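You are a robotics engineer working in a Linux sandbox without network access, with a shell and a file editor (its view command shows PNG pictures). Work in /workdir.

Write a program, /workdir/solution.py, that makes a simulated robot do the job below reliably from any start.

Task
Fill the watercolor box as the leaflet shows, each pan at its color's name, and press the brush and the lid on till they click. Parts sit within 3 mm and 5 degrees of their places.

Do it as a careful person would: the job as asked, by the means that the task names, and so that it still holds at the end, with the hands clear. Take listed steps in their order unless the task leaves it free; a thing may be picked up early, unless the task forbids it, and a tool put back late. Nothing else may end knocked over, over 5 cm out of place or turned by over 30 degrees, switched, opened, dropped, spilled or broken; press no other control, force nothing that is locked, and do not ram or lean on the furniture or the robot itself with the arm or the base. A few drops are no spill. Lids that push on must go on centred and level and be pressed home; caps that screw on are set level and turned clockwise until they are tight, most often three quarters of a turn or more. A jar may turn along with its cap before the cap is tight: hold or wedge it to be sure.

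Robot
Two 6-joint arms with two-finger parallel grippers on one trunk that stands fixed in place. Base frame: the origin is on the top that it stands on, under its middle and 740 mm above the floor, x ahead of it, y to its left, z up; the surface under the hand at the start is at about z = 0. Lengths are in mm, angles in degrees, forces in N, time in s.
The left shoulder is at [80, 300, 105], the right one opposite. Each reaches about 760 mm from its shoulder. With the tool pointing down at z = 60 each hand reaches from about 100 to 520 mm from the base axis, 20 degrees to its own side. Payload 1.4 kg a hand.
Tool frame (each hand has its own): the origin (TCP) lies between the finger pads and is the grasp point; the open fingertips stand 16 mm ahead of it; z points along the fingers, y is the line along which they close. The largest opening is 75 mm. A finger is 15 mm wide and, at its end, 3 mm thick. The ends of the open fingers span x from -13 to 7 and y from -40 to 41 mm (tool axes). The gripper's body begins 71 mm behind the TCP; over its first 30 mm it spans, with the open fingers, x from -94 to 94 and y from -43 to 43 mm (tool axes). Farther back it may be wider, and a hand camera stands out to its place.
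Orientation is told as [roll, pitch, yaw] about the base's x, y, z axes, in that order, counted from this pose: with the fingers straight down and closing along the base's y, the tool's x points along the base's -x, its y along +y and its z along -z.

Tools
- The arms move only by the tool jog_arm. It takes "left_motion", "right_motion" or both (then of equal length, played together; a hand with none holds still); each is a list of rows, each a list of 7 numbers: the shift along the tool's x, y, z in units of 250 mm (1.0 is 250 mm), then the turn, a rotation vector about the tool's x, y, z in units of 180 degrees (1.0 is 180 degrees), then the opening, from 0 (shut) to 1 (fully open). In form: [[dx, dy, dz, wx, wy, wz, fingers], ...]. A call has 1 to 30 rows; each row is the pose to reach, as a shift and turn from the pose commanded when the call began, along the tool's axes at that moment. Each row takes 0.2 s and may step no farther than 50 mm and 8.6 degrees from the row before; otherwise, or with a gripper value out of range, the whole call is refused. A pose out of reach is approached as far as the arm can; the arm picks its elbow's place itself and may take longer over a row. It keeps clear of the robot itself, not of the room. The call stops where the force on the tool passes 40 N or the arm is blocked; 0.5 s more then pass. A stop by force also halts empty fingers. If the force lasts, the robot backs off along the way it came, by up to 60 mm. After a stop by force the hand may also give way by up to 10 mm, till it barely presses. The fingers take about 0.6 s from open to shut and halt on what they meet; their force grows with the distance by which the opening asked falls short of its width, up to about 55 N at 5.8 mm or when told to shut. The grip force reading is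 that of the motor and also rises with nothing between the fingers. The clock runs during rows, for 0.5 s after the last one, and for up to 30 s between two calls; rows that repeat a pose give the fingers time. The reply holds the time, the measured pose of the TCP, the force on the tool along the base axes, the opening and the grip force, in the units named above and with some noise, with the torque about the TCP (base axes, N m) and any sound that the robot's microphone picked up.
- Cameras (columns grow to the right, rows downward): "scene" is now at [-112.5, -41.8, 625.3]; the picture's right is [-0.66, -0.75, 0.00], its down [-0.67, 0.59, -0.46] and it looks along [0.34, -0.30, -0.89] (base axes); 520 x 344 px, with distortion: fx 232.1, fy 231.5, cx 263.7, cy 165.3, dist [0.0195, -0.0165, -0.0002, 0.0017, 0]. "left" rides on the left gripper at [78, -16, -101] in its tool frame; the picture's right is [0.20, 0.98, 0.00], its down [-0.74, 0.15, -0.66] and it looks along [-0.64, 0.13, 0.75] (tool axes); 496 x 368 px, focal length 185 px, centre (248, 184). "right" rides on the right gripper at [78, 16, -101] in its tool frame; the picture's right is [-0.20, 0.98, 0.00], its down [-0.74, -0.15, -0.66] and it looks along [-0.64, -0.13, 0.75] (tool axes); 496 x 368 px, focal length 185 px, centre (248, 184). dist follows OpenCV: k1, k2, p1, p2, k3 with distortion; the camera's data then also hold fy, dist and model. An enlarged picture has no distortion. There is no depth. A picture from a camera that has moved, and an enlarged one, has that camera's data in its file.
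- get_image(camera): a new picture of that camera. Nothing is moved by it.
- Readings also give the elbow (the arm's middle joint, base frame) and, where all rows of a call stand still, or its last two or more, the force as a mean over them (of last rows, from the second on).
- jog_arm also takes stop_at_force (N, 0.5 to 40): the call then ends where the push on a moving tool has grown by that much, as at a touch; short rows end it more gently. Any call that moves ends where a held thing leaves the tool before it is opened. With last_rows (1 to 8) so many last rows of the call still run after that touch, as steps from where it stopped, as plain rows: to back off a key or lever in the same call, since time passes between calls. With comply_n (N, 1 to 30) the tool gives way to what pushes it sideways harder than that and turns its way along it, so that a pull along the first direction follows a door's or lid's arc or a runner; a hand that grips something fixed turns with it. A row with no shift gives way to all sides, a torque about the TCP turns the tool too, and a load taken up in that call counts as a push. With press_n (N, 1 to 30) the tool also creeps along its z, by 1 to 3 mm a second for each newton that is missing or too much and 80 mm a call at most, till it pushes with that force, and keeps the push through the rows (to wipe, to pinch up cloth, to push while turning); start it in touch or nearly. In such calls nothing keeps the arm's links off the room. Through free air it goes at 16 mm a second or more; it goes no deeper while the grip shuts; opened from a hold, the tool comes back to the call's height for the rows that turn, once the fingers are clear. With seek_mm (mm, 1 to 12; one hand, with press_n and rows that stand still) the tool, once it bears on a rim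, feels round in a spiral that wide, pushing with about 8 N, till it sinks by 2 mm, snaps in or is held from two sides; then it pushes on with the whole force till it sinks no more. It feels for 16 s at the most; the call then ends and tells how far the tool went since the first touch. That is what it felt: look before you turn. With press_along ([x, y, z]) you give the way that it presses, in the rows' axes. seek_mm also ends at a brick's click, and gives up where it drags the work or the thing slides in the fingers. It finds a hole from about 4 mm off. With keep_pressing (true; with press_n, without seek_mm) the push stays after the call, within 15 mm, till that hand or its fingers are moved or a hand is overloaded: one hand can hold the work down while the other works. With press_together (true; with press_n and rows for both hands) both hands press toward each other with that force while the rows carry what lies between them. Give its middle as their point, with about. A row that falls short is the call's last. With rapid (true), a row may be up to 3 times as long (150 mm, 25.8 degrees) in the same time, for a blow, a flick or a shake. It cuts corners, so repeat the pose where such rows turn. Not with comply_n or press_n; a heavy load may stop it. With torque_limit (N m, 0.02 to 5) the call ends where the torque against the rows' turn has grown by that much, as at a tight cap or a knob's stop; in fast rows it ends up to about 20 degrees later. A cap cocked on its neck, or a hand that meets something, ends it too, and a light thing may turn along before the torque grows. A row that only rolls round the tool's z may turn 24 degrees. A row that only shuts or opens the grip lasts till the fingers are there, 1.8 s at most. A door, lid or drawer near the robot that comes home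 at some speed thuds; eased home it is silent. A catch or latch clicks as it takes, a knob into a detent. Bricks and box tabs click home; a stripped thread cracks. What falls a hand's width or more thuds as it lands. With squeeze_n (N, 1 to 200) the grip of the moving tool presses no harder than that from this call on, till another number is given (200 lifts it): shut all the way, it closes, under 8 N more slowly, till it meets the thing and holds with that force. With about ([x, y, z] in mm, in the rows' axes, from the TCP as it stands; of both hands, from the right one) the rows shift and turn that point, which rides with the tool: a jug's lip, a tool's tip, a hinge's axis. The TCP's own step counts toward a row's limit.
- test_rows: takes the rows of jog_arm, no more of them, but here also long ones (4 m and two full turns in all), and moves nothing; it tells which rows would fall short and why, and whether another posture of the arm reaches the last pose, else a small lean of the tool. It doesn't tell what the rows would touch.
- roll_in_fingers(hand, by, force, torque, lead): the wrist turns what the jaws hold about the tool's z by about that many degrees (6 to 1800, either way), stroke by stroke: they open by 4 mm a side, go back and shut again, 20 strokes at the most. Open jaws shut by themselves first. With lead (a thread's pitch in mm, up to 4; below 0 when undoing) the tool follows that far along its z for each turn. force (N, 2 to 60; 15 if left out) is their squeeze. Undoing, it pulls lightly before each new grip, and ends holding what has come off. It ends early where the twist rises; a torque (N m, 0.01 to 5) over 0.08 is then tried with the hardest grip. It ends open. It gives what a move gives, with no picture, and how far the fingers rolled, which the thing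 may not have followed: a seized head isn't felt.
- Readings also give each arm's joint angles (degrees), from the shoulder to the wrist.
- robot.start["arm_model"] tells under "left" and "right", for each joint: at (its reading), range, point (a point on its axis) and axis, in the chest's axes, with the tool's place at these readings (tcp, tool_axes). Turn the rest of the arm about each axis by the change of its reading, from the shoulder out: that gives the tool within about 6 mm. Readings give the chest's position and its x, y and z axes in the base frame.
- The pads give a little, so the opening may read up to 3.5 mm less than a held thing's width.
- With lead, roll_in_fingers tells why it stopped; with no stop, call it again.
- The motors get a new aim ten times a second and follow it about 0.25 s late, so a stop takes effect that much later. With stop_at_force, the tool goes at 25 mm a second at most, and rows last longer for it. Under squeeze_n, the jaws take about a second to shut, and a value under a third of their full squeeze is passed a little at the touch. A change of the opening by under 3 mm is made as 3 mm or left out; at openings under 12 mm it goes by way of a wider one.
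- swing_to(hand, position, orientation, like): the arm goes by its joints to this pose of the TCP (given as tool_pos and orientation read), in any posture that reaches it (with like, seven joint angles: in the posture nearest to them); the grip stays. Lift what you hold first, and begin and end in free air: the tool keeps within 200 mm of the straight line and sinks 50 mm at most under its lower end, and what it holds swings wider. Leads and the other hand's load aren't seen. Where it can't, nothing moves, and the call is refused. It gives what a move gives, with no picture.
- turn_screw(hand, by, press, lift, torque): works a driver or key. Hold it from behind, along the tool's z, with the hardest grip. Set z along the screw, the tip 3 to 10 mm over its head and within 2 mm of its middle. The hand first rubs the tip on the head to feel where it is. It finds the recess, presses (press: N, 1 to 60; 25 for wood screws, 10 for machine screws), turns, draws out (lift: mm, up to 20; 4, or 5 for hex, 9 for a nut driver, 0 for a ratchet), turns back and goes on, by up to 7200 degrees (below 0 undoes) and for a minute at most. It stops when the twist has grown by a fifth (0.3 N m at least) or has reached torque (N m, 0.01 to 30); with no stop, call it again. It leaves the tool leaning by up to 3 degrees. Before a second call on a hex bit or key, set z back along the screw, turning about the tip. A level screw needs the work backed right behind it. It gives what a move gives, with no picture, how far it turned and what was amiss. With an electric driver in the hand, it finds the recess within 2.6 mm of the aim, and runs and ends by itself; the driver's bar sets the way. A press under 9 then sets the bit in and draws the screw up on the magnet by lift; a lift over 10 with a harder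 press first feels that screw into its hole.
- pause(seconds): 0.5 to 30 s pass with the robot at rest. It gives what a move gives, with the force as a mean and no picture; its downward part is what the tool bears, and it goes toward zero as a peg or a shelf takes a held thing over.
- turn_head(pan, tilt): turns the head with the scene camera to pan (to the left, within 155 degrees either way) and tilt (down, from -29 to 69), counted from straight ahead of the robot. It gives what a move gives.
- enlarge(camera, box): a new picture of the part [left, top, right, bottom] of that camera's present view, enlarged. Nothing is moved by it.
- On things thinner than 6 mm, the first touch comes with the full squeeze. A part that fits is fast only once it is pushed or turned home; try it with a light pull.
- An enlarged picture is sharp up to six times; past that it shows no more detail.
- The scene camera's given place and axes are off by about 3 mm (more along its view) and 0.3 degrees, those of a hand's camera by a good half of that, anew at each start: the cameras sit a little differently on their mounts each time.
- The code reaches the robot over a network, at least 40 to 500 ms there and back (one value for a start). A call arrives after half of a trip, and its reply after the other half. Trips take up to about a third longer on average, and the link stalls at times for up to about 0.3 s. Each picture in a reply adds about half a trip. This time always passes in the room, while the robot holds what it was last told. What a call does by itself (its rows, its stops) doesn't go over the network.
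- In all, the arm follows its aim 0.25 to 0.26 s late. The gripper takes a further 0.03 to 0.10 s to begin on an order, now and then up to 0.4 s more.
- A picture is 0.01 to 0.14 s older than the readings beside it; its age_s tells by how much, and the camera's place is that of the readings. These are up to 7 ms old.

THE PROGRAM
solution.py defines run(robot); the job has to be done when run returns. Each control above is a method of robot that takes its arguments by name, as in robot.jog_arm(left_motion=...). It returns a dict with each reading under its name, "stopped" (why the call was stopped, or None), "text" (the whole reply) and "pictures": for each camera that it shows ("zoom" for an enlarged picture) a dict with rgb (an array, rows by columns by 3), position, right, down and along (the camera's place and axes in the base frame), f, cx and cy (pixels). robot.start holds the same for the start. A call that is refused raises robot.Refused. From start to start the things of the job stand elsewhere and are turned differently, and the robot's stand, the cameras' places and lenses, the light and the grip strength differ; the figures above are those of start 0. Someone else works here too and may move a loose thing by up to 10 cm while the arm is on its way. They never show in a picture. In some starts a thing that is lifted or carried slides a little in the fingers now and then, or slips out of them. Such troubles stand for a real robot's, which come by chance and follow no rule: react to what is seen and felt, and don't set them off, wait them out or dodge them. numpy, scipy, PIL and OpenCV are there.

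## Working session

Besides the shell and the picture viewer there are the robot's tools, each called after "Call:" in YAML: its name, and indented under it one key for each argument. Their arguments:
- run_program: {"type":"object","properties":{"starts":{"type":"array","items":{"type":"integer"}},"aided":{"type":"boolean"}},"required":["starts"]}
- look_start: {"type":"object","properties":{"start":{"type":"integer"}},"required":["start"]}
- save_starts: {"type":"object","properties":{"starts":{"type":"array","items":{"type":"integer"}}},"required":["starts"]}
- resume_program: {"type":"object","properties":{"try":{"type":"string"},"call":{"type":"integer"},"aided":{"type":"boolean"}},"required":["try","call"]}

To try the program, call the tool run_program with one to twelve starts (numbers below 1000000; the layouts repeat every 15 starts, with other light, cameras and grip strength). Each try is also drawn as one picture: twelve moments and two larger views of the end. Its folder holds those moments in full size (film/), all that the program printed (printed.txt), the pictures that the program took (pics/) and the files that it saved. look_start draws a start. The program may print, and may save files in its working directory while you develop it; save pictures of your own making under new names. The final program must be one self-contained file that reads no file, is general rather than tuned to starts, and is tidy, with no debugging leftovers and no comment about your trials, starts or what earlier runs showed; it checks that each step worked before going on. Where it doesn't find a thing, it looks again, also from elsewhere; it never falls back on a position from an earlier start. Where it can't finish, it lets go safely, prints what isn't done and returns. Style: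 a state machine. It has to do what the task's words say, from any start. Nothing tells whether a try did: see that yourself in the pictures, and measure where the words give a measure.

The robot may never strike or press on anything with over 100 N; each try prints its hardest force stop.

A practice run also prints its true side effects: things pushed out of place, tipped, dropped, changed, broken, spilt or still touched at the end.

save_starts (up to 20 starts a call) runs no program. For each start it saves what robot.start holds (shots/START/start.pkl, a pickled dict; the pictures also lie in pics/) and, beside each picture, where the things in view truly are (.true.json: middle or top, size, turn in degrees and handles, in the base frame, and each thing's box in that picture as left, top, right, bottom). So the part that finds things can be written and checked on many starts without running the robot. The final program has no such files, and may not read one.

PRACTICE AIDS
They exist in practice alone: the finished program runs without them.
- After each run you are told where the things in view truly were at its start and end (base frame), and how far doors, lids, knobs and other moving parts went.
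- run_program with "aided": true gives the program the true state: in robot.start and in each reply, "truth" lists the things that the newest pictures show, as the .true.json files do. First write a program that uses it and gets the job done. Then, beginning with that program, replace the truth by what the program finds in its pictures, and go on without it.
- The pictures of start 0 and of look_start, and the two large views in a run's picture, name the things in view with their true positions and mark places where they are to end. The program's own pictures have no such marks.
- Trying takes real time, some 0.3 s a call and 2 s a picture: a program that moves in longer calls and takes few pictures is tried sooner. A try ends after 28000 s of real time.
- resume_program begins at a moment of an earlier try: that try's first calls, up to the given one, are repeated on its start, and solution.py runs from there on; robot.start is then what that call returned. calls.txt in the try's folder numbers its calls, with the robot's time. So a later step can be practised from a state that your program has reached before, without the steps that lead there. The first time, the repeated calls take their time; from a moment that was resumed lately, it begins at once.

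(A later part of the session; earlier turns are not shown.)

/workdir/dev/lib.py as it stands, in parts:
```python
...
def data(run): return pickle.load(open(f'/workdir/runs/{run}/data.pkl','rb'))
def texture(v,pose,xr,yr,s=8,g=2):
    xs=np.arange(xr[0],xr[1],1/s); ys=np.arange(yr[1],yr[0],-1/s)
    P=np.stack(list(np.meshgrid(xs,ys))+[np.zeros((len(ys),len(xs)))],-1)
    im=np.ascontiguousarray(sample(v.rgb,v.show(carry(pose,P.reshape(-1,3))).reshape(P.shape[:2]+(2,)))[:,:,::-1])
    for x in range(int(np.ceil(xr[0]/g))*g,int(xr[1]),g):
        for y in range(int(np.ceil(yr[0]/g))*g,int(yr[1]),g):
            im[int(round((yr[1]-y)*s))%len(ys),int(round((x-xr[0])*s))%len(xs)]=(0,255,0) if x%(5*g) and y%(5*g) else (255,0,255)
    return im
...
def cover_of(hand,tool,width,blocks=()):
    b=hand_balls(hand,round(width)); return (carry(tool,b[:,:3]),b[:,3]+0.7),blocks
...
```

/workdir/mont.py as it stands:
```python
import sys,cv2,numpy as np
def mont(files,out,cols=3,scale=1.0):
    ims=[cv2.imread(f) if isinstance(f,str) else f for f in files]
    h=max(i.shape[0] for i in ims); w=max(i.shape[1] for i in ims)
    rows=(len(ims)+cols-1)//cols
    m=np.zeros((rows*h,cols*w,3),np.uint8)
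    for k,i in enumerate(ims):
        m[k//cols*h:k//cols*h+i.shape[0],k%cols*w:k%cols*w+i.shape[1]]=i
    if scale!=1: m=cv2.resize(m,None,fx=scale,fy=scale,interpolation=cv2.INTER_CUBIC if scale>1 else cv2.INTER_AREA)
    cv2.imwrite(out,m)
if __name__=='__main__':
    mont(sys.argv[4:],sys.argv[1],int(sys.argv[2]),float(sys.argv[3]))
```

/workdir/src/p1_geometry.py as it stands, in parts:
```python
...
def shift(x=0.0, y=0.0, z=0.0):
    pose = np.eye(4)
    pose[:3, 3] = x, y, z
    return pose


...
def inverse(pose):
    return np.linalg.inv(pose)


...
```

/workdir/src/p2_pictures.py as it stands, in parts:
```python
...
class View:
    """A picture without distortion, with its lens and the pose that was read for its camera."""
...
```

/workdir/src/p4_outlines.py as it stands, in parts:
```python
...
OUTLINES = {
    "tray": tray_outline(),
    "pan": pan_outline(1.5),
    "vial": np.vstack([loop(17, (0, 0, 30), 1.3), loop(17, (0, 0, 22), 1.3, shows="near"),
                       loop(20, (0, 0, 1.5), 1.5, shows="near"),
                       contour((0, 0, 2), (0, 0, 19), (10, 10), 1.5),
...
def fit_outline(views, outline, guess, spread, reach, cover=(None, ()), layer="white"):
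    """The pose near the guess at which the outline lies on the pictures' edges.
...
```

View /workdir/pics/a.png

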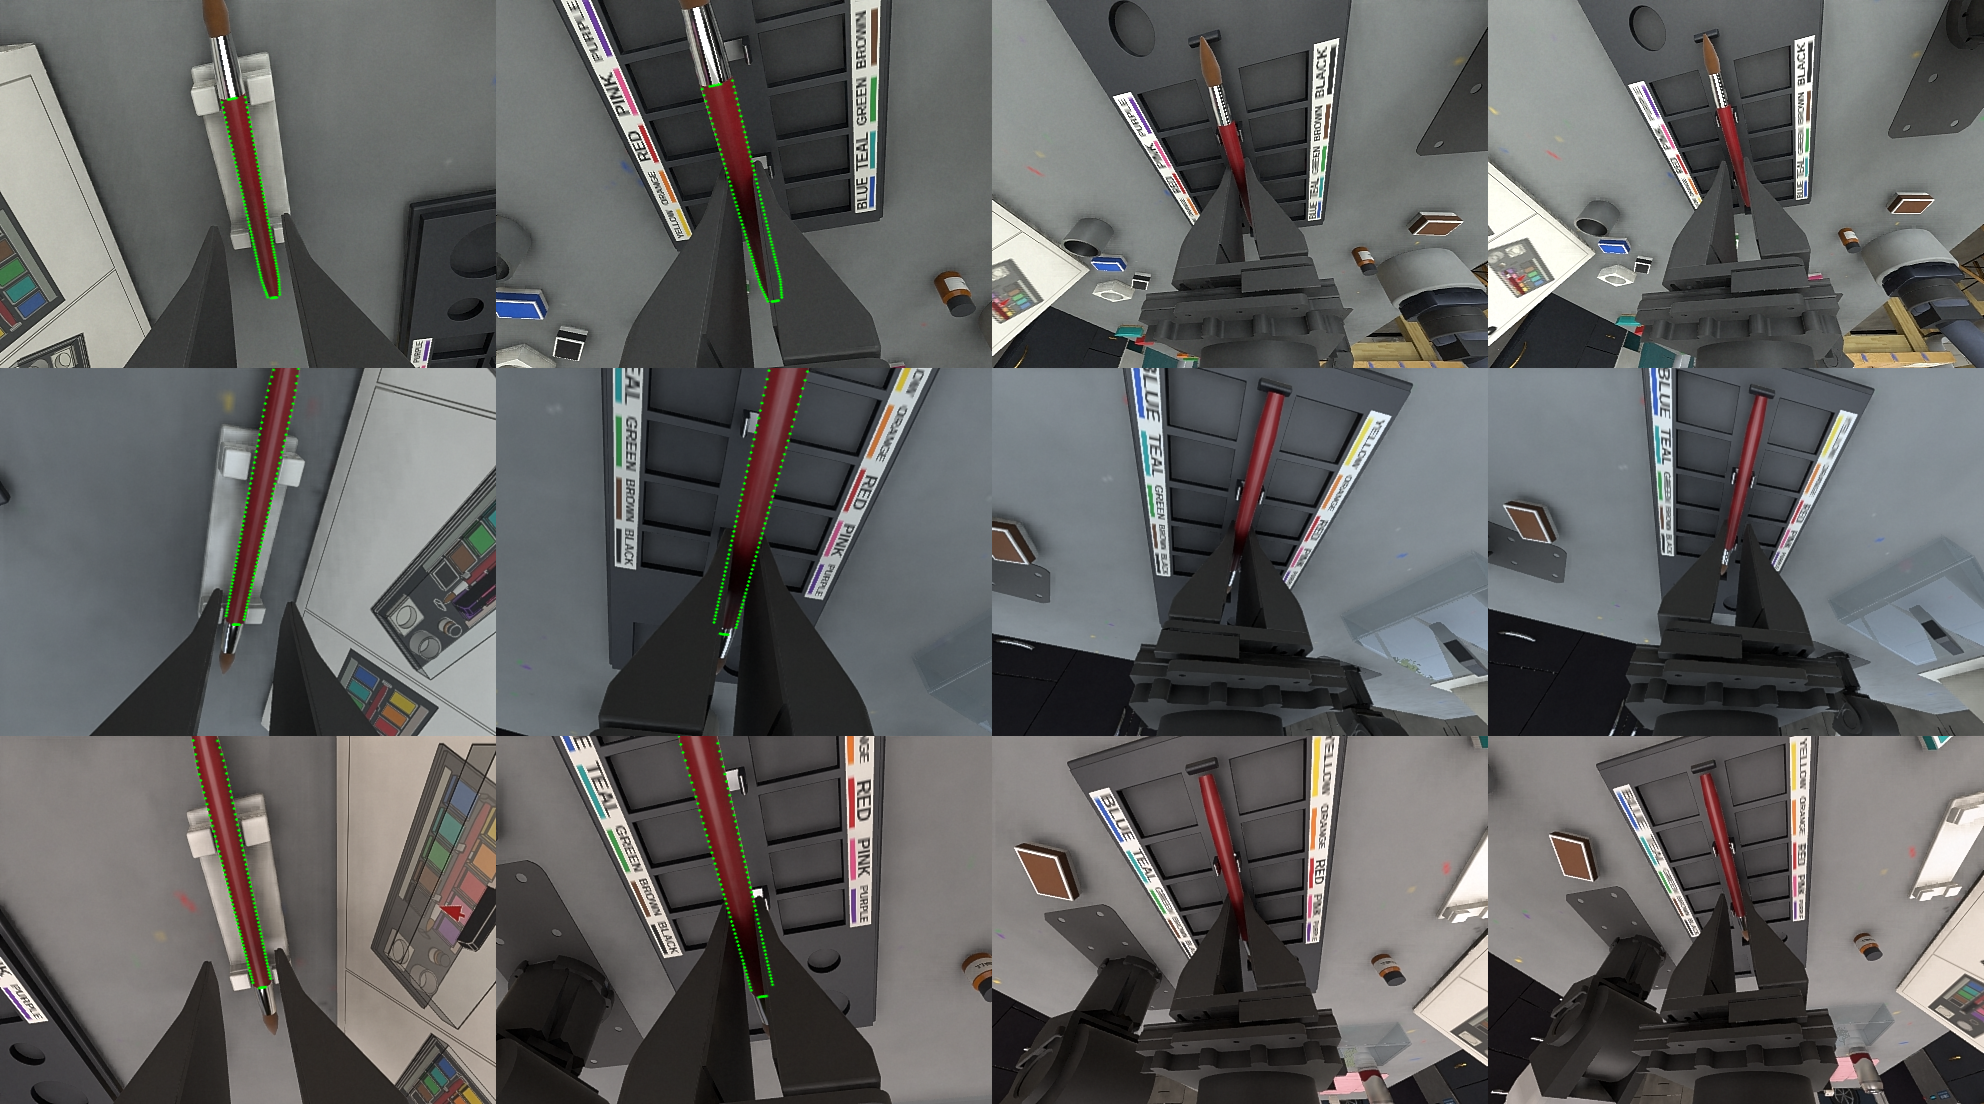

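View /workdir/pics/b.png

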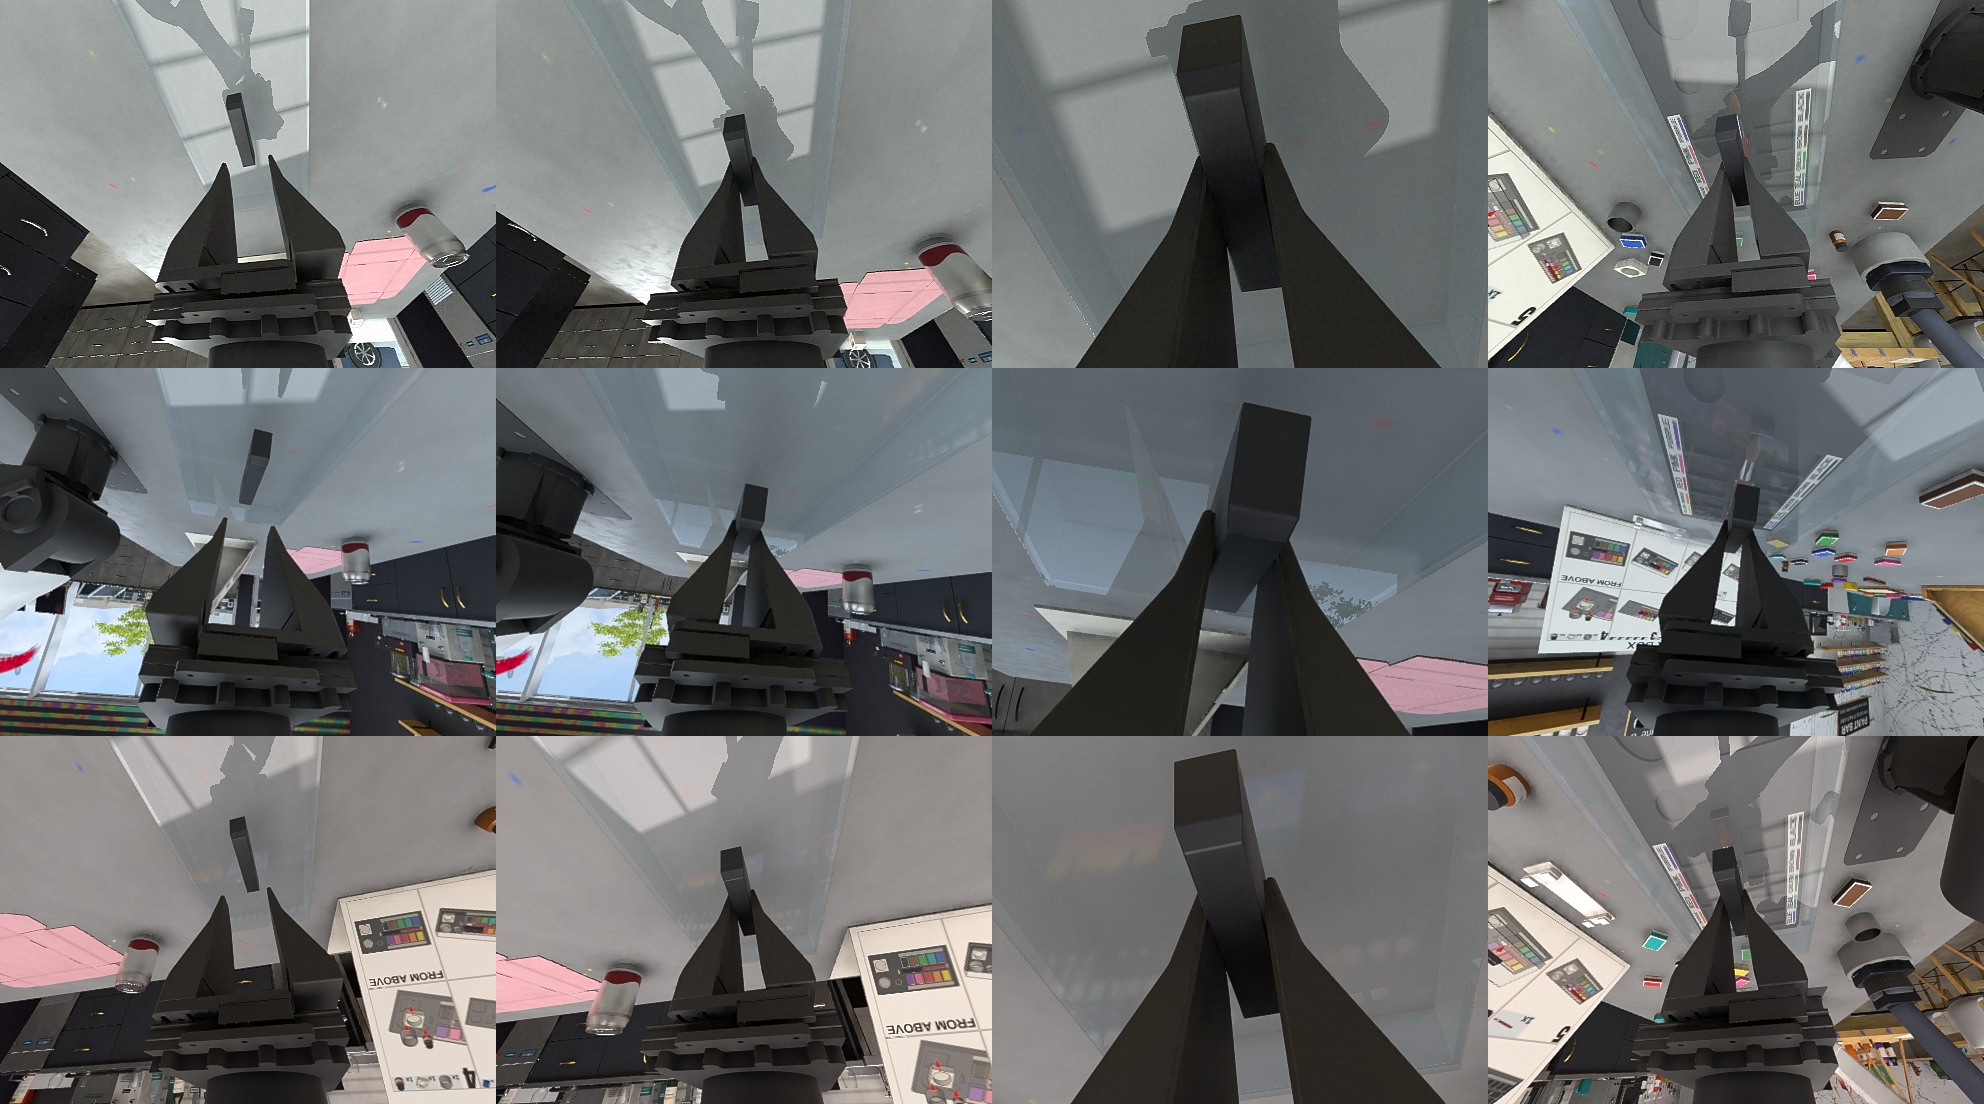

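```bash
cd /workdir/dev; cat > t.py <<'E'
from lib import *
ims=[]
def trayfit(v,d):
    g=d[5]['tray']; cov=cover_of('right' if s!=5 else 'left',d[3],d[4])
    f=fit_outline([v],OUTLINES['tray'],g,(5,5,3,1,1,2),5,cov); print(f.share); return f.pose
for s in (3,9,5):
    D=data(f'011_start{s}')
    for d in D:
        if d[0]=='snap' and d[2] in('brush done',):
            v=View(*d[1]); T=trayfit(v,d); print((inverse(T)@v.camera)[:3,3])
            for z in (22,25): ims.append(texture(v,T@shift(z=z),(-122,50),(-12,12),11,2))
mont(ims,'/workdir/pics/a.png',1,1)
E
python3 t.py
```

```text
0.9214586255259467
[ 43.17 -17.45 160.24]
0.9075297225891678
[-113.22   19.7   164.6 ]
0.9098143236074271
[-108.46  -15.09  160.38]
```

View /workdir/pics/a.png

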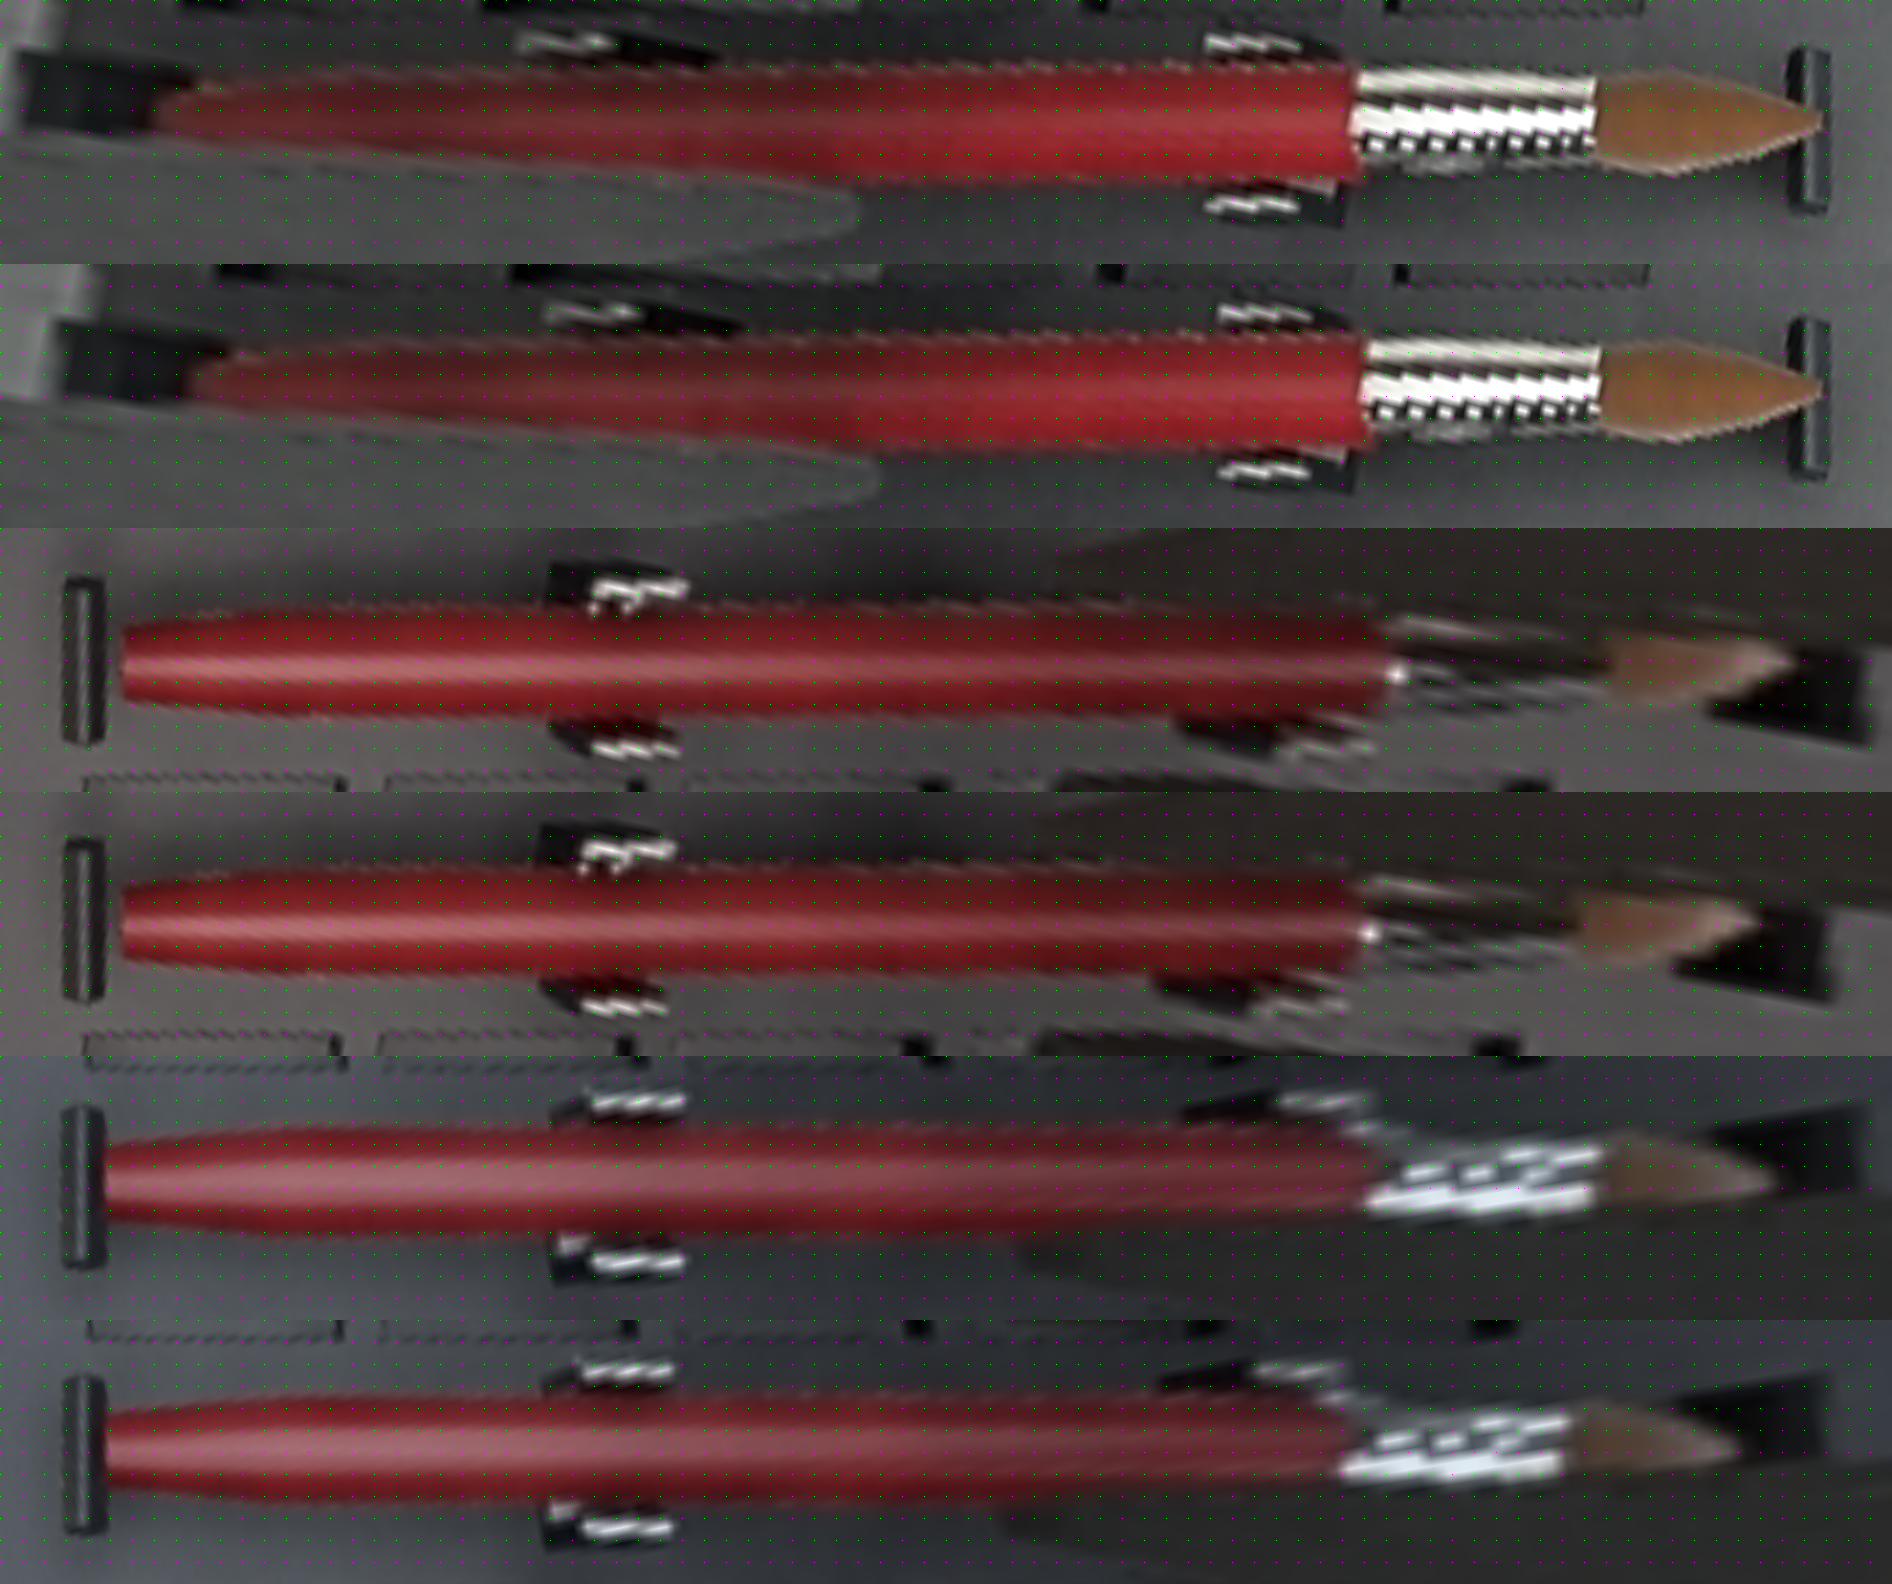

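```bash
cd /workdir; ls; wc -l src/*.py dev/*.py; cat src/p1_geometry.py
```

```text
dev
mont.py
pics
runs
shots
solution.py
src
start0
  191 src/p1_geometry.py
  181 src/p2_pictures.py
  114 src/p3_things.py
  221 src/p4_outlines.py
  167 src/p5_arm.py
  131 src/p6_planner.py
  106 dev/ba0.py
   28 dev/ba1.py
   31 dev/ba2.py
   17 dev/collect.py
   30 dev/err1.py
   21 dev/err2.py
   24 dev/err3.py
   46 dev/exp1.py
   36 dev/feas.py
   41 dev/kin.py
  106 dev/lib.py
    4 dev/mk.py
   12 dev/t.py
   24 dev/util.py
  128 dev/x0.py
   15 dev/x1.py
  106 dev/x2.py
 1780 total
"""Fill the watercolor box as its leaflet shows, and close it.

The head camera finds the things. The hand cameras then measure each part and the tray from
close by; these looks also calibrate the arms, whose readings are some degrees off. A state
machine takes one part after the other through find, plan, pick, place and check.

Lengths are in mm and angles in degrees. A pose is a 4 x 4 matrix. The frame of a thing has its
origin under its middle, on the surface that it stands on, and z upward.
"""
import functools
import itertools
from dataclasses import dataclass, field

import cv2
import numpy as np
from scipy.optimize import least_squares
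from scipy.spatial.distance import cdist
from scipy.spatial.transform import Rotation

# ---------------------------------------------------------------------------------------------
# Poses
# ---------------------------------------------------------------------------------------------

X, Y, Z = 0, 1, 2
DOWN = np.diag([-1.0, 1.0, -1.0, 1.0])  # the tool with its fingers straight down


def shift(x=0.0, y=0.0, z=0.0):
    pose = np.eye(4)
    pose[:3, 3] = x, y, z
    return pose


def turn(axis, degrees):
    """The turn about a coordinate axis; an array of angles gives an array of poses."""
    angle = np.radians(degrees)
    pose = np.zeros(np.shape(angle) + (4, 4))
    i, j = (axis + 1) % 3, (axis + 2) % 3
    pose[..., axis, axis] = pose[..., 3, 3] = 1
    pose[..., i, i] = pose[..., j, j] = np.cos(angle)
    pose[..., j, i] = np.sin(angle)
    pose[..., i, j] = -np.sin(angle)
    return pose


def flat(x, y, yaw, z=0.0):
    """The pose of a thing that stands level."""
    return shift(x, y, z) @ turn(Z, yaw)


def nudge(motion):
    """The pose for a shift and a rotation vector."""
    pose = shift(*motion[:3])
    pose[:3, :3] = Rotation.from_rotvec(motion[3:], degrees=True).as_matrix()
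    return pose


def motion_of(pose):
    return np.r_[pose[:3, 3], Rotation.from_matrix(pose[:3, :3]).as_rotvec(degrees=True)]


def inverse(pose):
    return np.linalg.inv(pose)


def carry(pose, points):
    """The points, given in the frame of the pose, in the frame around it."""
    return np.asarray(points, float) @ np.swapaxes(pose[..., :3, :3], -1, -2) + (
        pose[..., None, :3, 3] if pose.ndim > 2 else pose[:3, 3])


def yaw_of(pose):
    return float(np.degrees(np.arctan2(pose[1, 0], pose[0, 0])))


def tilt_of(pose):
    return float(np.degrees(np.arccos(np.clip(pose[2, 2], -1, 1))))


def levelled(pose, z=0.0):
    return flat(pose[0, 3], pose[1, 3], yaw_of(pose), z)


def wrap(degrees, period=360.0):
    return (degrees + period / 2) % period - period / 2


def apart(a, b):
    """The level distance between two poses."""
    return float(np.hypot(*(a[:2, 3] - b[:2, 3])))


def grid(*axes):
    return np.array(list(itertools.product(*axes)), float)


# ---------------------------------------------------------------------------------------------
# The robot's build
# ---------------------------------------------------------------------------------------------

SIDE = {"left": 1, "right": -1}
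JOINT_AXES = (Z, Y, Y, Y, X, Z)
LINKS = ((20, 0, 0), (0, 0, 264), (-60, 0, 245), (0, 0, 74), (0, 0, 0), (44, 0, 166.5))
JOINT_LOW = np.array([-148.0, -88.0, 22.0, -88.0, -88.0, -118.0])
JOINT_HIGH = np.array([148.0, 118.0, 175.0, 88.0, 88.0, 118.0])
OPENING = 75.0
FINGER_REACH = 16.0  # how far the fingertips stand ahead of the TCP

# Balls (x, y, z, radius) that cover each link, in the frame of the joint before it.
LINK_BALLS = (
    [(0, 0, -60, 50), (20, 0, 0, 52)],
    [(0, 0, z, 40) for z in (50, 95, 140, 185, 225)] + [(0, 0, 264, 50)],
    [(-45, 0, 8, 48)] + [(-60, 0, z, 38) for z in (60, 100, 140, 180, 215)],
    [(0, 0, 0, 44), (0, 0, 38, 42), (-48, 0, 74, 42), (18, 0, 74, 34)],
    [(0, 0, 25, 33), (0, 0, 58, 33)],
)
POLE_BALLS = np.array([(0, 0, 10, 52)] + [(-0.3 * z, 0, z, 30) for z in range(50, 500, 30)])


def arm_base(hand):
    return shift(60, 300 * SIDE[hand], 105)


def joint_frames(hand, joints):
    """The frames of the six joints and of the tool; also for an array of postures."""
    joints = np.asarray(joints, float)
    frames, pose = [], arm_base(hand)
    for i, (axis, link) in enumerate(zip(JOINT_AXES, LINKS)):
        frames.append(pose @ turn(axis, joints[..., i]))
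        pose = frames[-1] @ shift(*link)
    return frames + [pose]


def tool_pose(hand, joints):
    return joint_frames(hand, joints)[-1]


def joints_for(hand, pose):
    """The elbow-up posture for a tool pose (or an array of them); NaN where it is too far."""
    wrist = pose[..., :3, 3] - 44 * pose[..., :3, 0] - 166.5 * pose[..., :3, 2]
    wrist = wrist - arm_base(hand)[:3, 3]
    swing = np.arctan2(wrist[..., 1], wrist[..., 0])
    axes = turn(Z, -np.degrees(swing)) @ pose
    pitch = np.arctan2(axes[..., 0, 2], axes[..., 2, 2]) % (2 * np.pi)
    out = np.hypot(wrist[..., 0], wrist[..., 1]) - 20 - 74 * np.sin(pitch)
    up = wrist[..., 2] - 74 * np.cos(pitch)
    upper, fore = 264.0, np.hypot(60, 245)
    cosine = (out ** 2 + up ** 2 - upper ** 2 - fore ** 2) / (2 * upper * fore)
    bend = np.arccos(np.where(abs(cosine) <= 1, cosine, np.nan))
    shoulder = np.arctan2(out, up) - np.arctan2(fore * np.sin(bend), upper + fore * cosine)
    elbow = bend + np.arctan2(60, 245)
    return np.degrees(np.stack([
        swing, shoulder, elbow, pitch - shoulder - elbow,
        -np.arcsin(np.clip(axes[..., 1, 2], -1, 1)),
        np.arctan2(axes[..., 1, 0], axes[..., 1, 1])], -1))


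def joint_room(joints):
    """How far the posture keeps from the nearest joint limit; below zero if out of reach."""
    room = np.minimum(joints - JOINT_LOW, JOINT_HIGH - joints).min(-1)
    return np.nan_to_num(room, nan=-100.0)


@functools.lru_cache(maxsize=64)
def hand_balls(hand, width):
    """Balls that cover the gripper, its fingers and its camera, in the tool's frame."""
    balls = [(x, y, -74, 19) for x in (-76, -43, -10) for y in (-26, 0, 26)]
    balls += [(92, -17 * SIDE[hand], -110, 20), (60, -14 * SIDE[hand], -112, 10),
              (25, -8 * SIDE[hand], -115, 10)]
    # At each height over the fingertip: its thickness, and how far back it spans.
    for height, thick, back in ((0, 3, -5.5), (3, 3.5, -8), (6, 4, -10), (10, 4.6, -13),
                                (14, 5.2, -16), (19, 6, -20), (25, 7, -25), (33, 9.5, -32),
                                (43, 13, -41), (55, 17, -56), (70, 24, -92)):
        radius = thick / 2
        count = 1 + int(np.ceil((12 - back - thick) / (thick + 2)))
        front = 5.5 + min(height, 6) * 0.2 + height * 0.04
        for x in np.linspace(back + radius, front - radius, count):
            for side in (1, -1):
                balls.append((x, side * (width / 2 + radius),
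                              FINGER_REACH - max(height, radius), radius))
    return np.array(balls, float)


def body_balls(frames, tool_balls):
    """The middles and radii of all balls of an arm, from the frames of its joints and tool."""
    groups = [np.array(balls, float) for balls in LINK_BALLS] + [tool_balls]
    middles = [carry(frame, balls[:, :3])
               for frame, balls in zip(frames[:5] + frames[6:], groups)]
    return np.concatenate(middles, -2), np.concatenate([balls[:, 3] for balls in groups])
```

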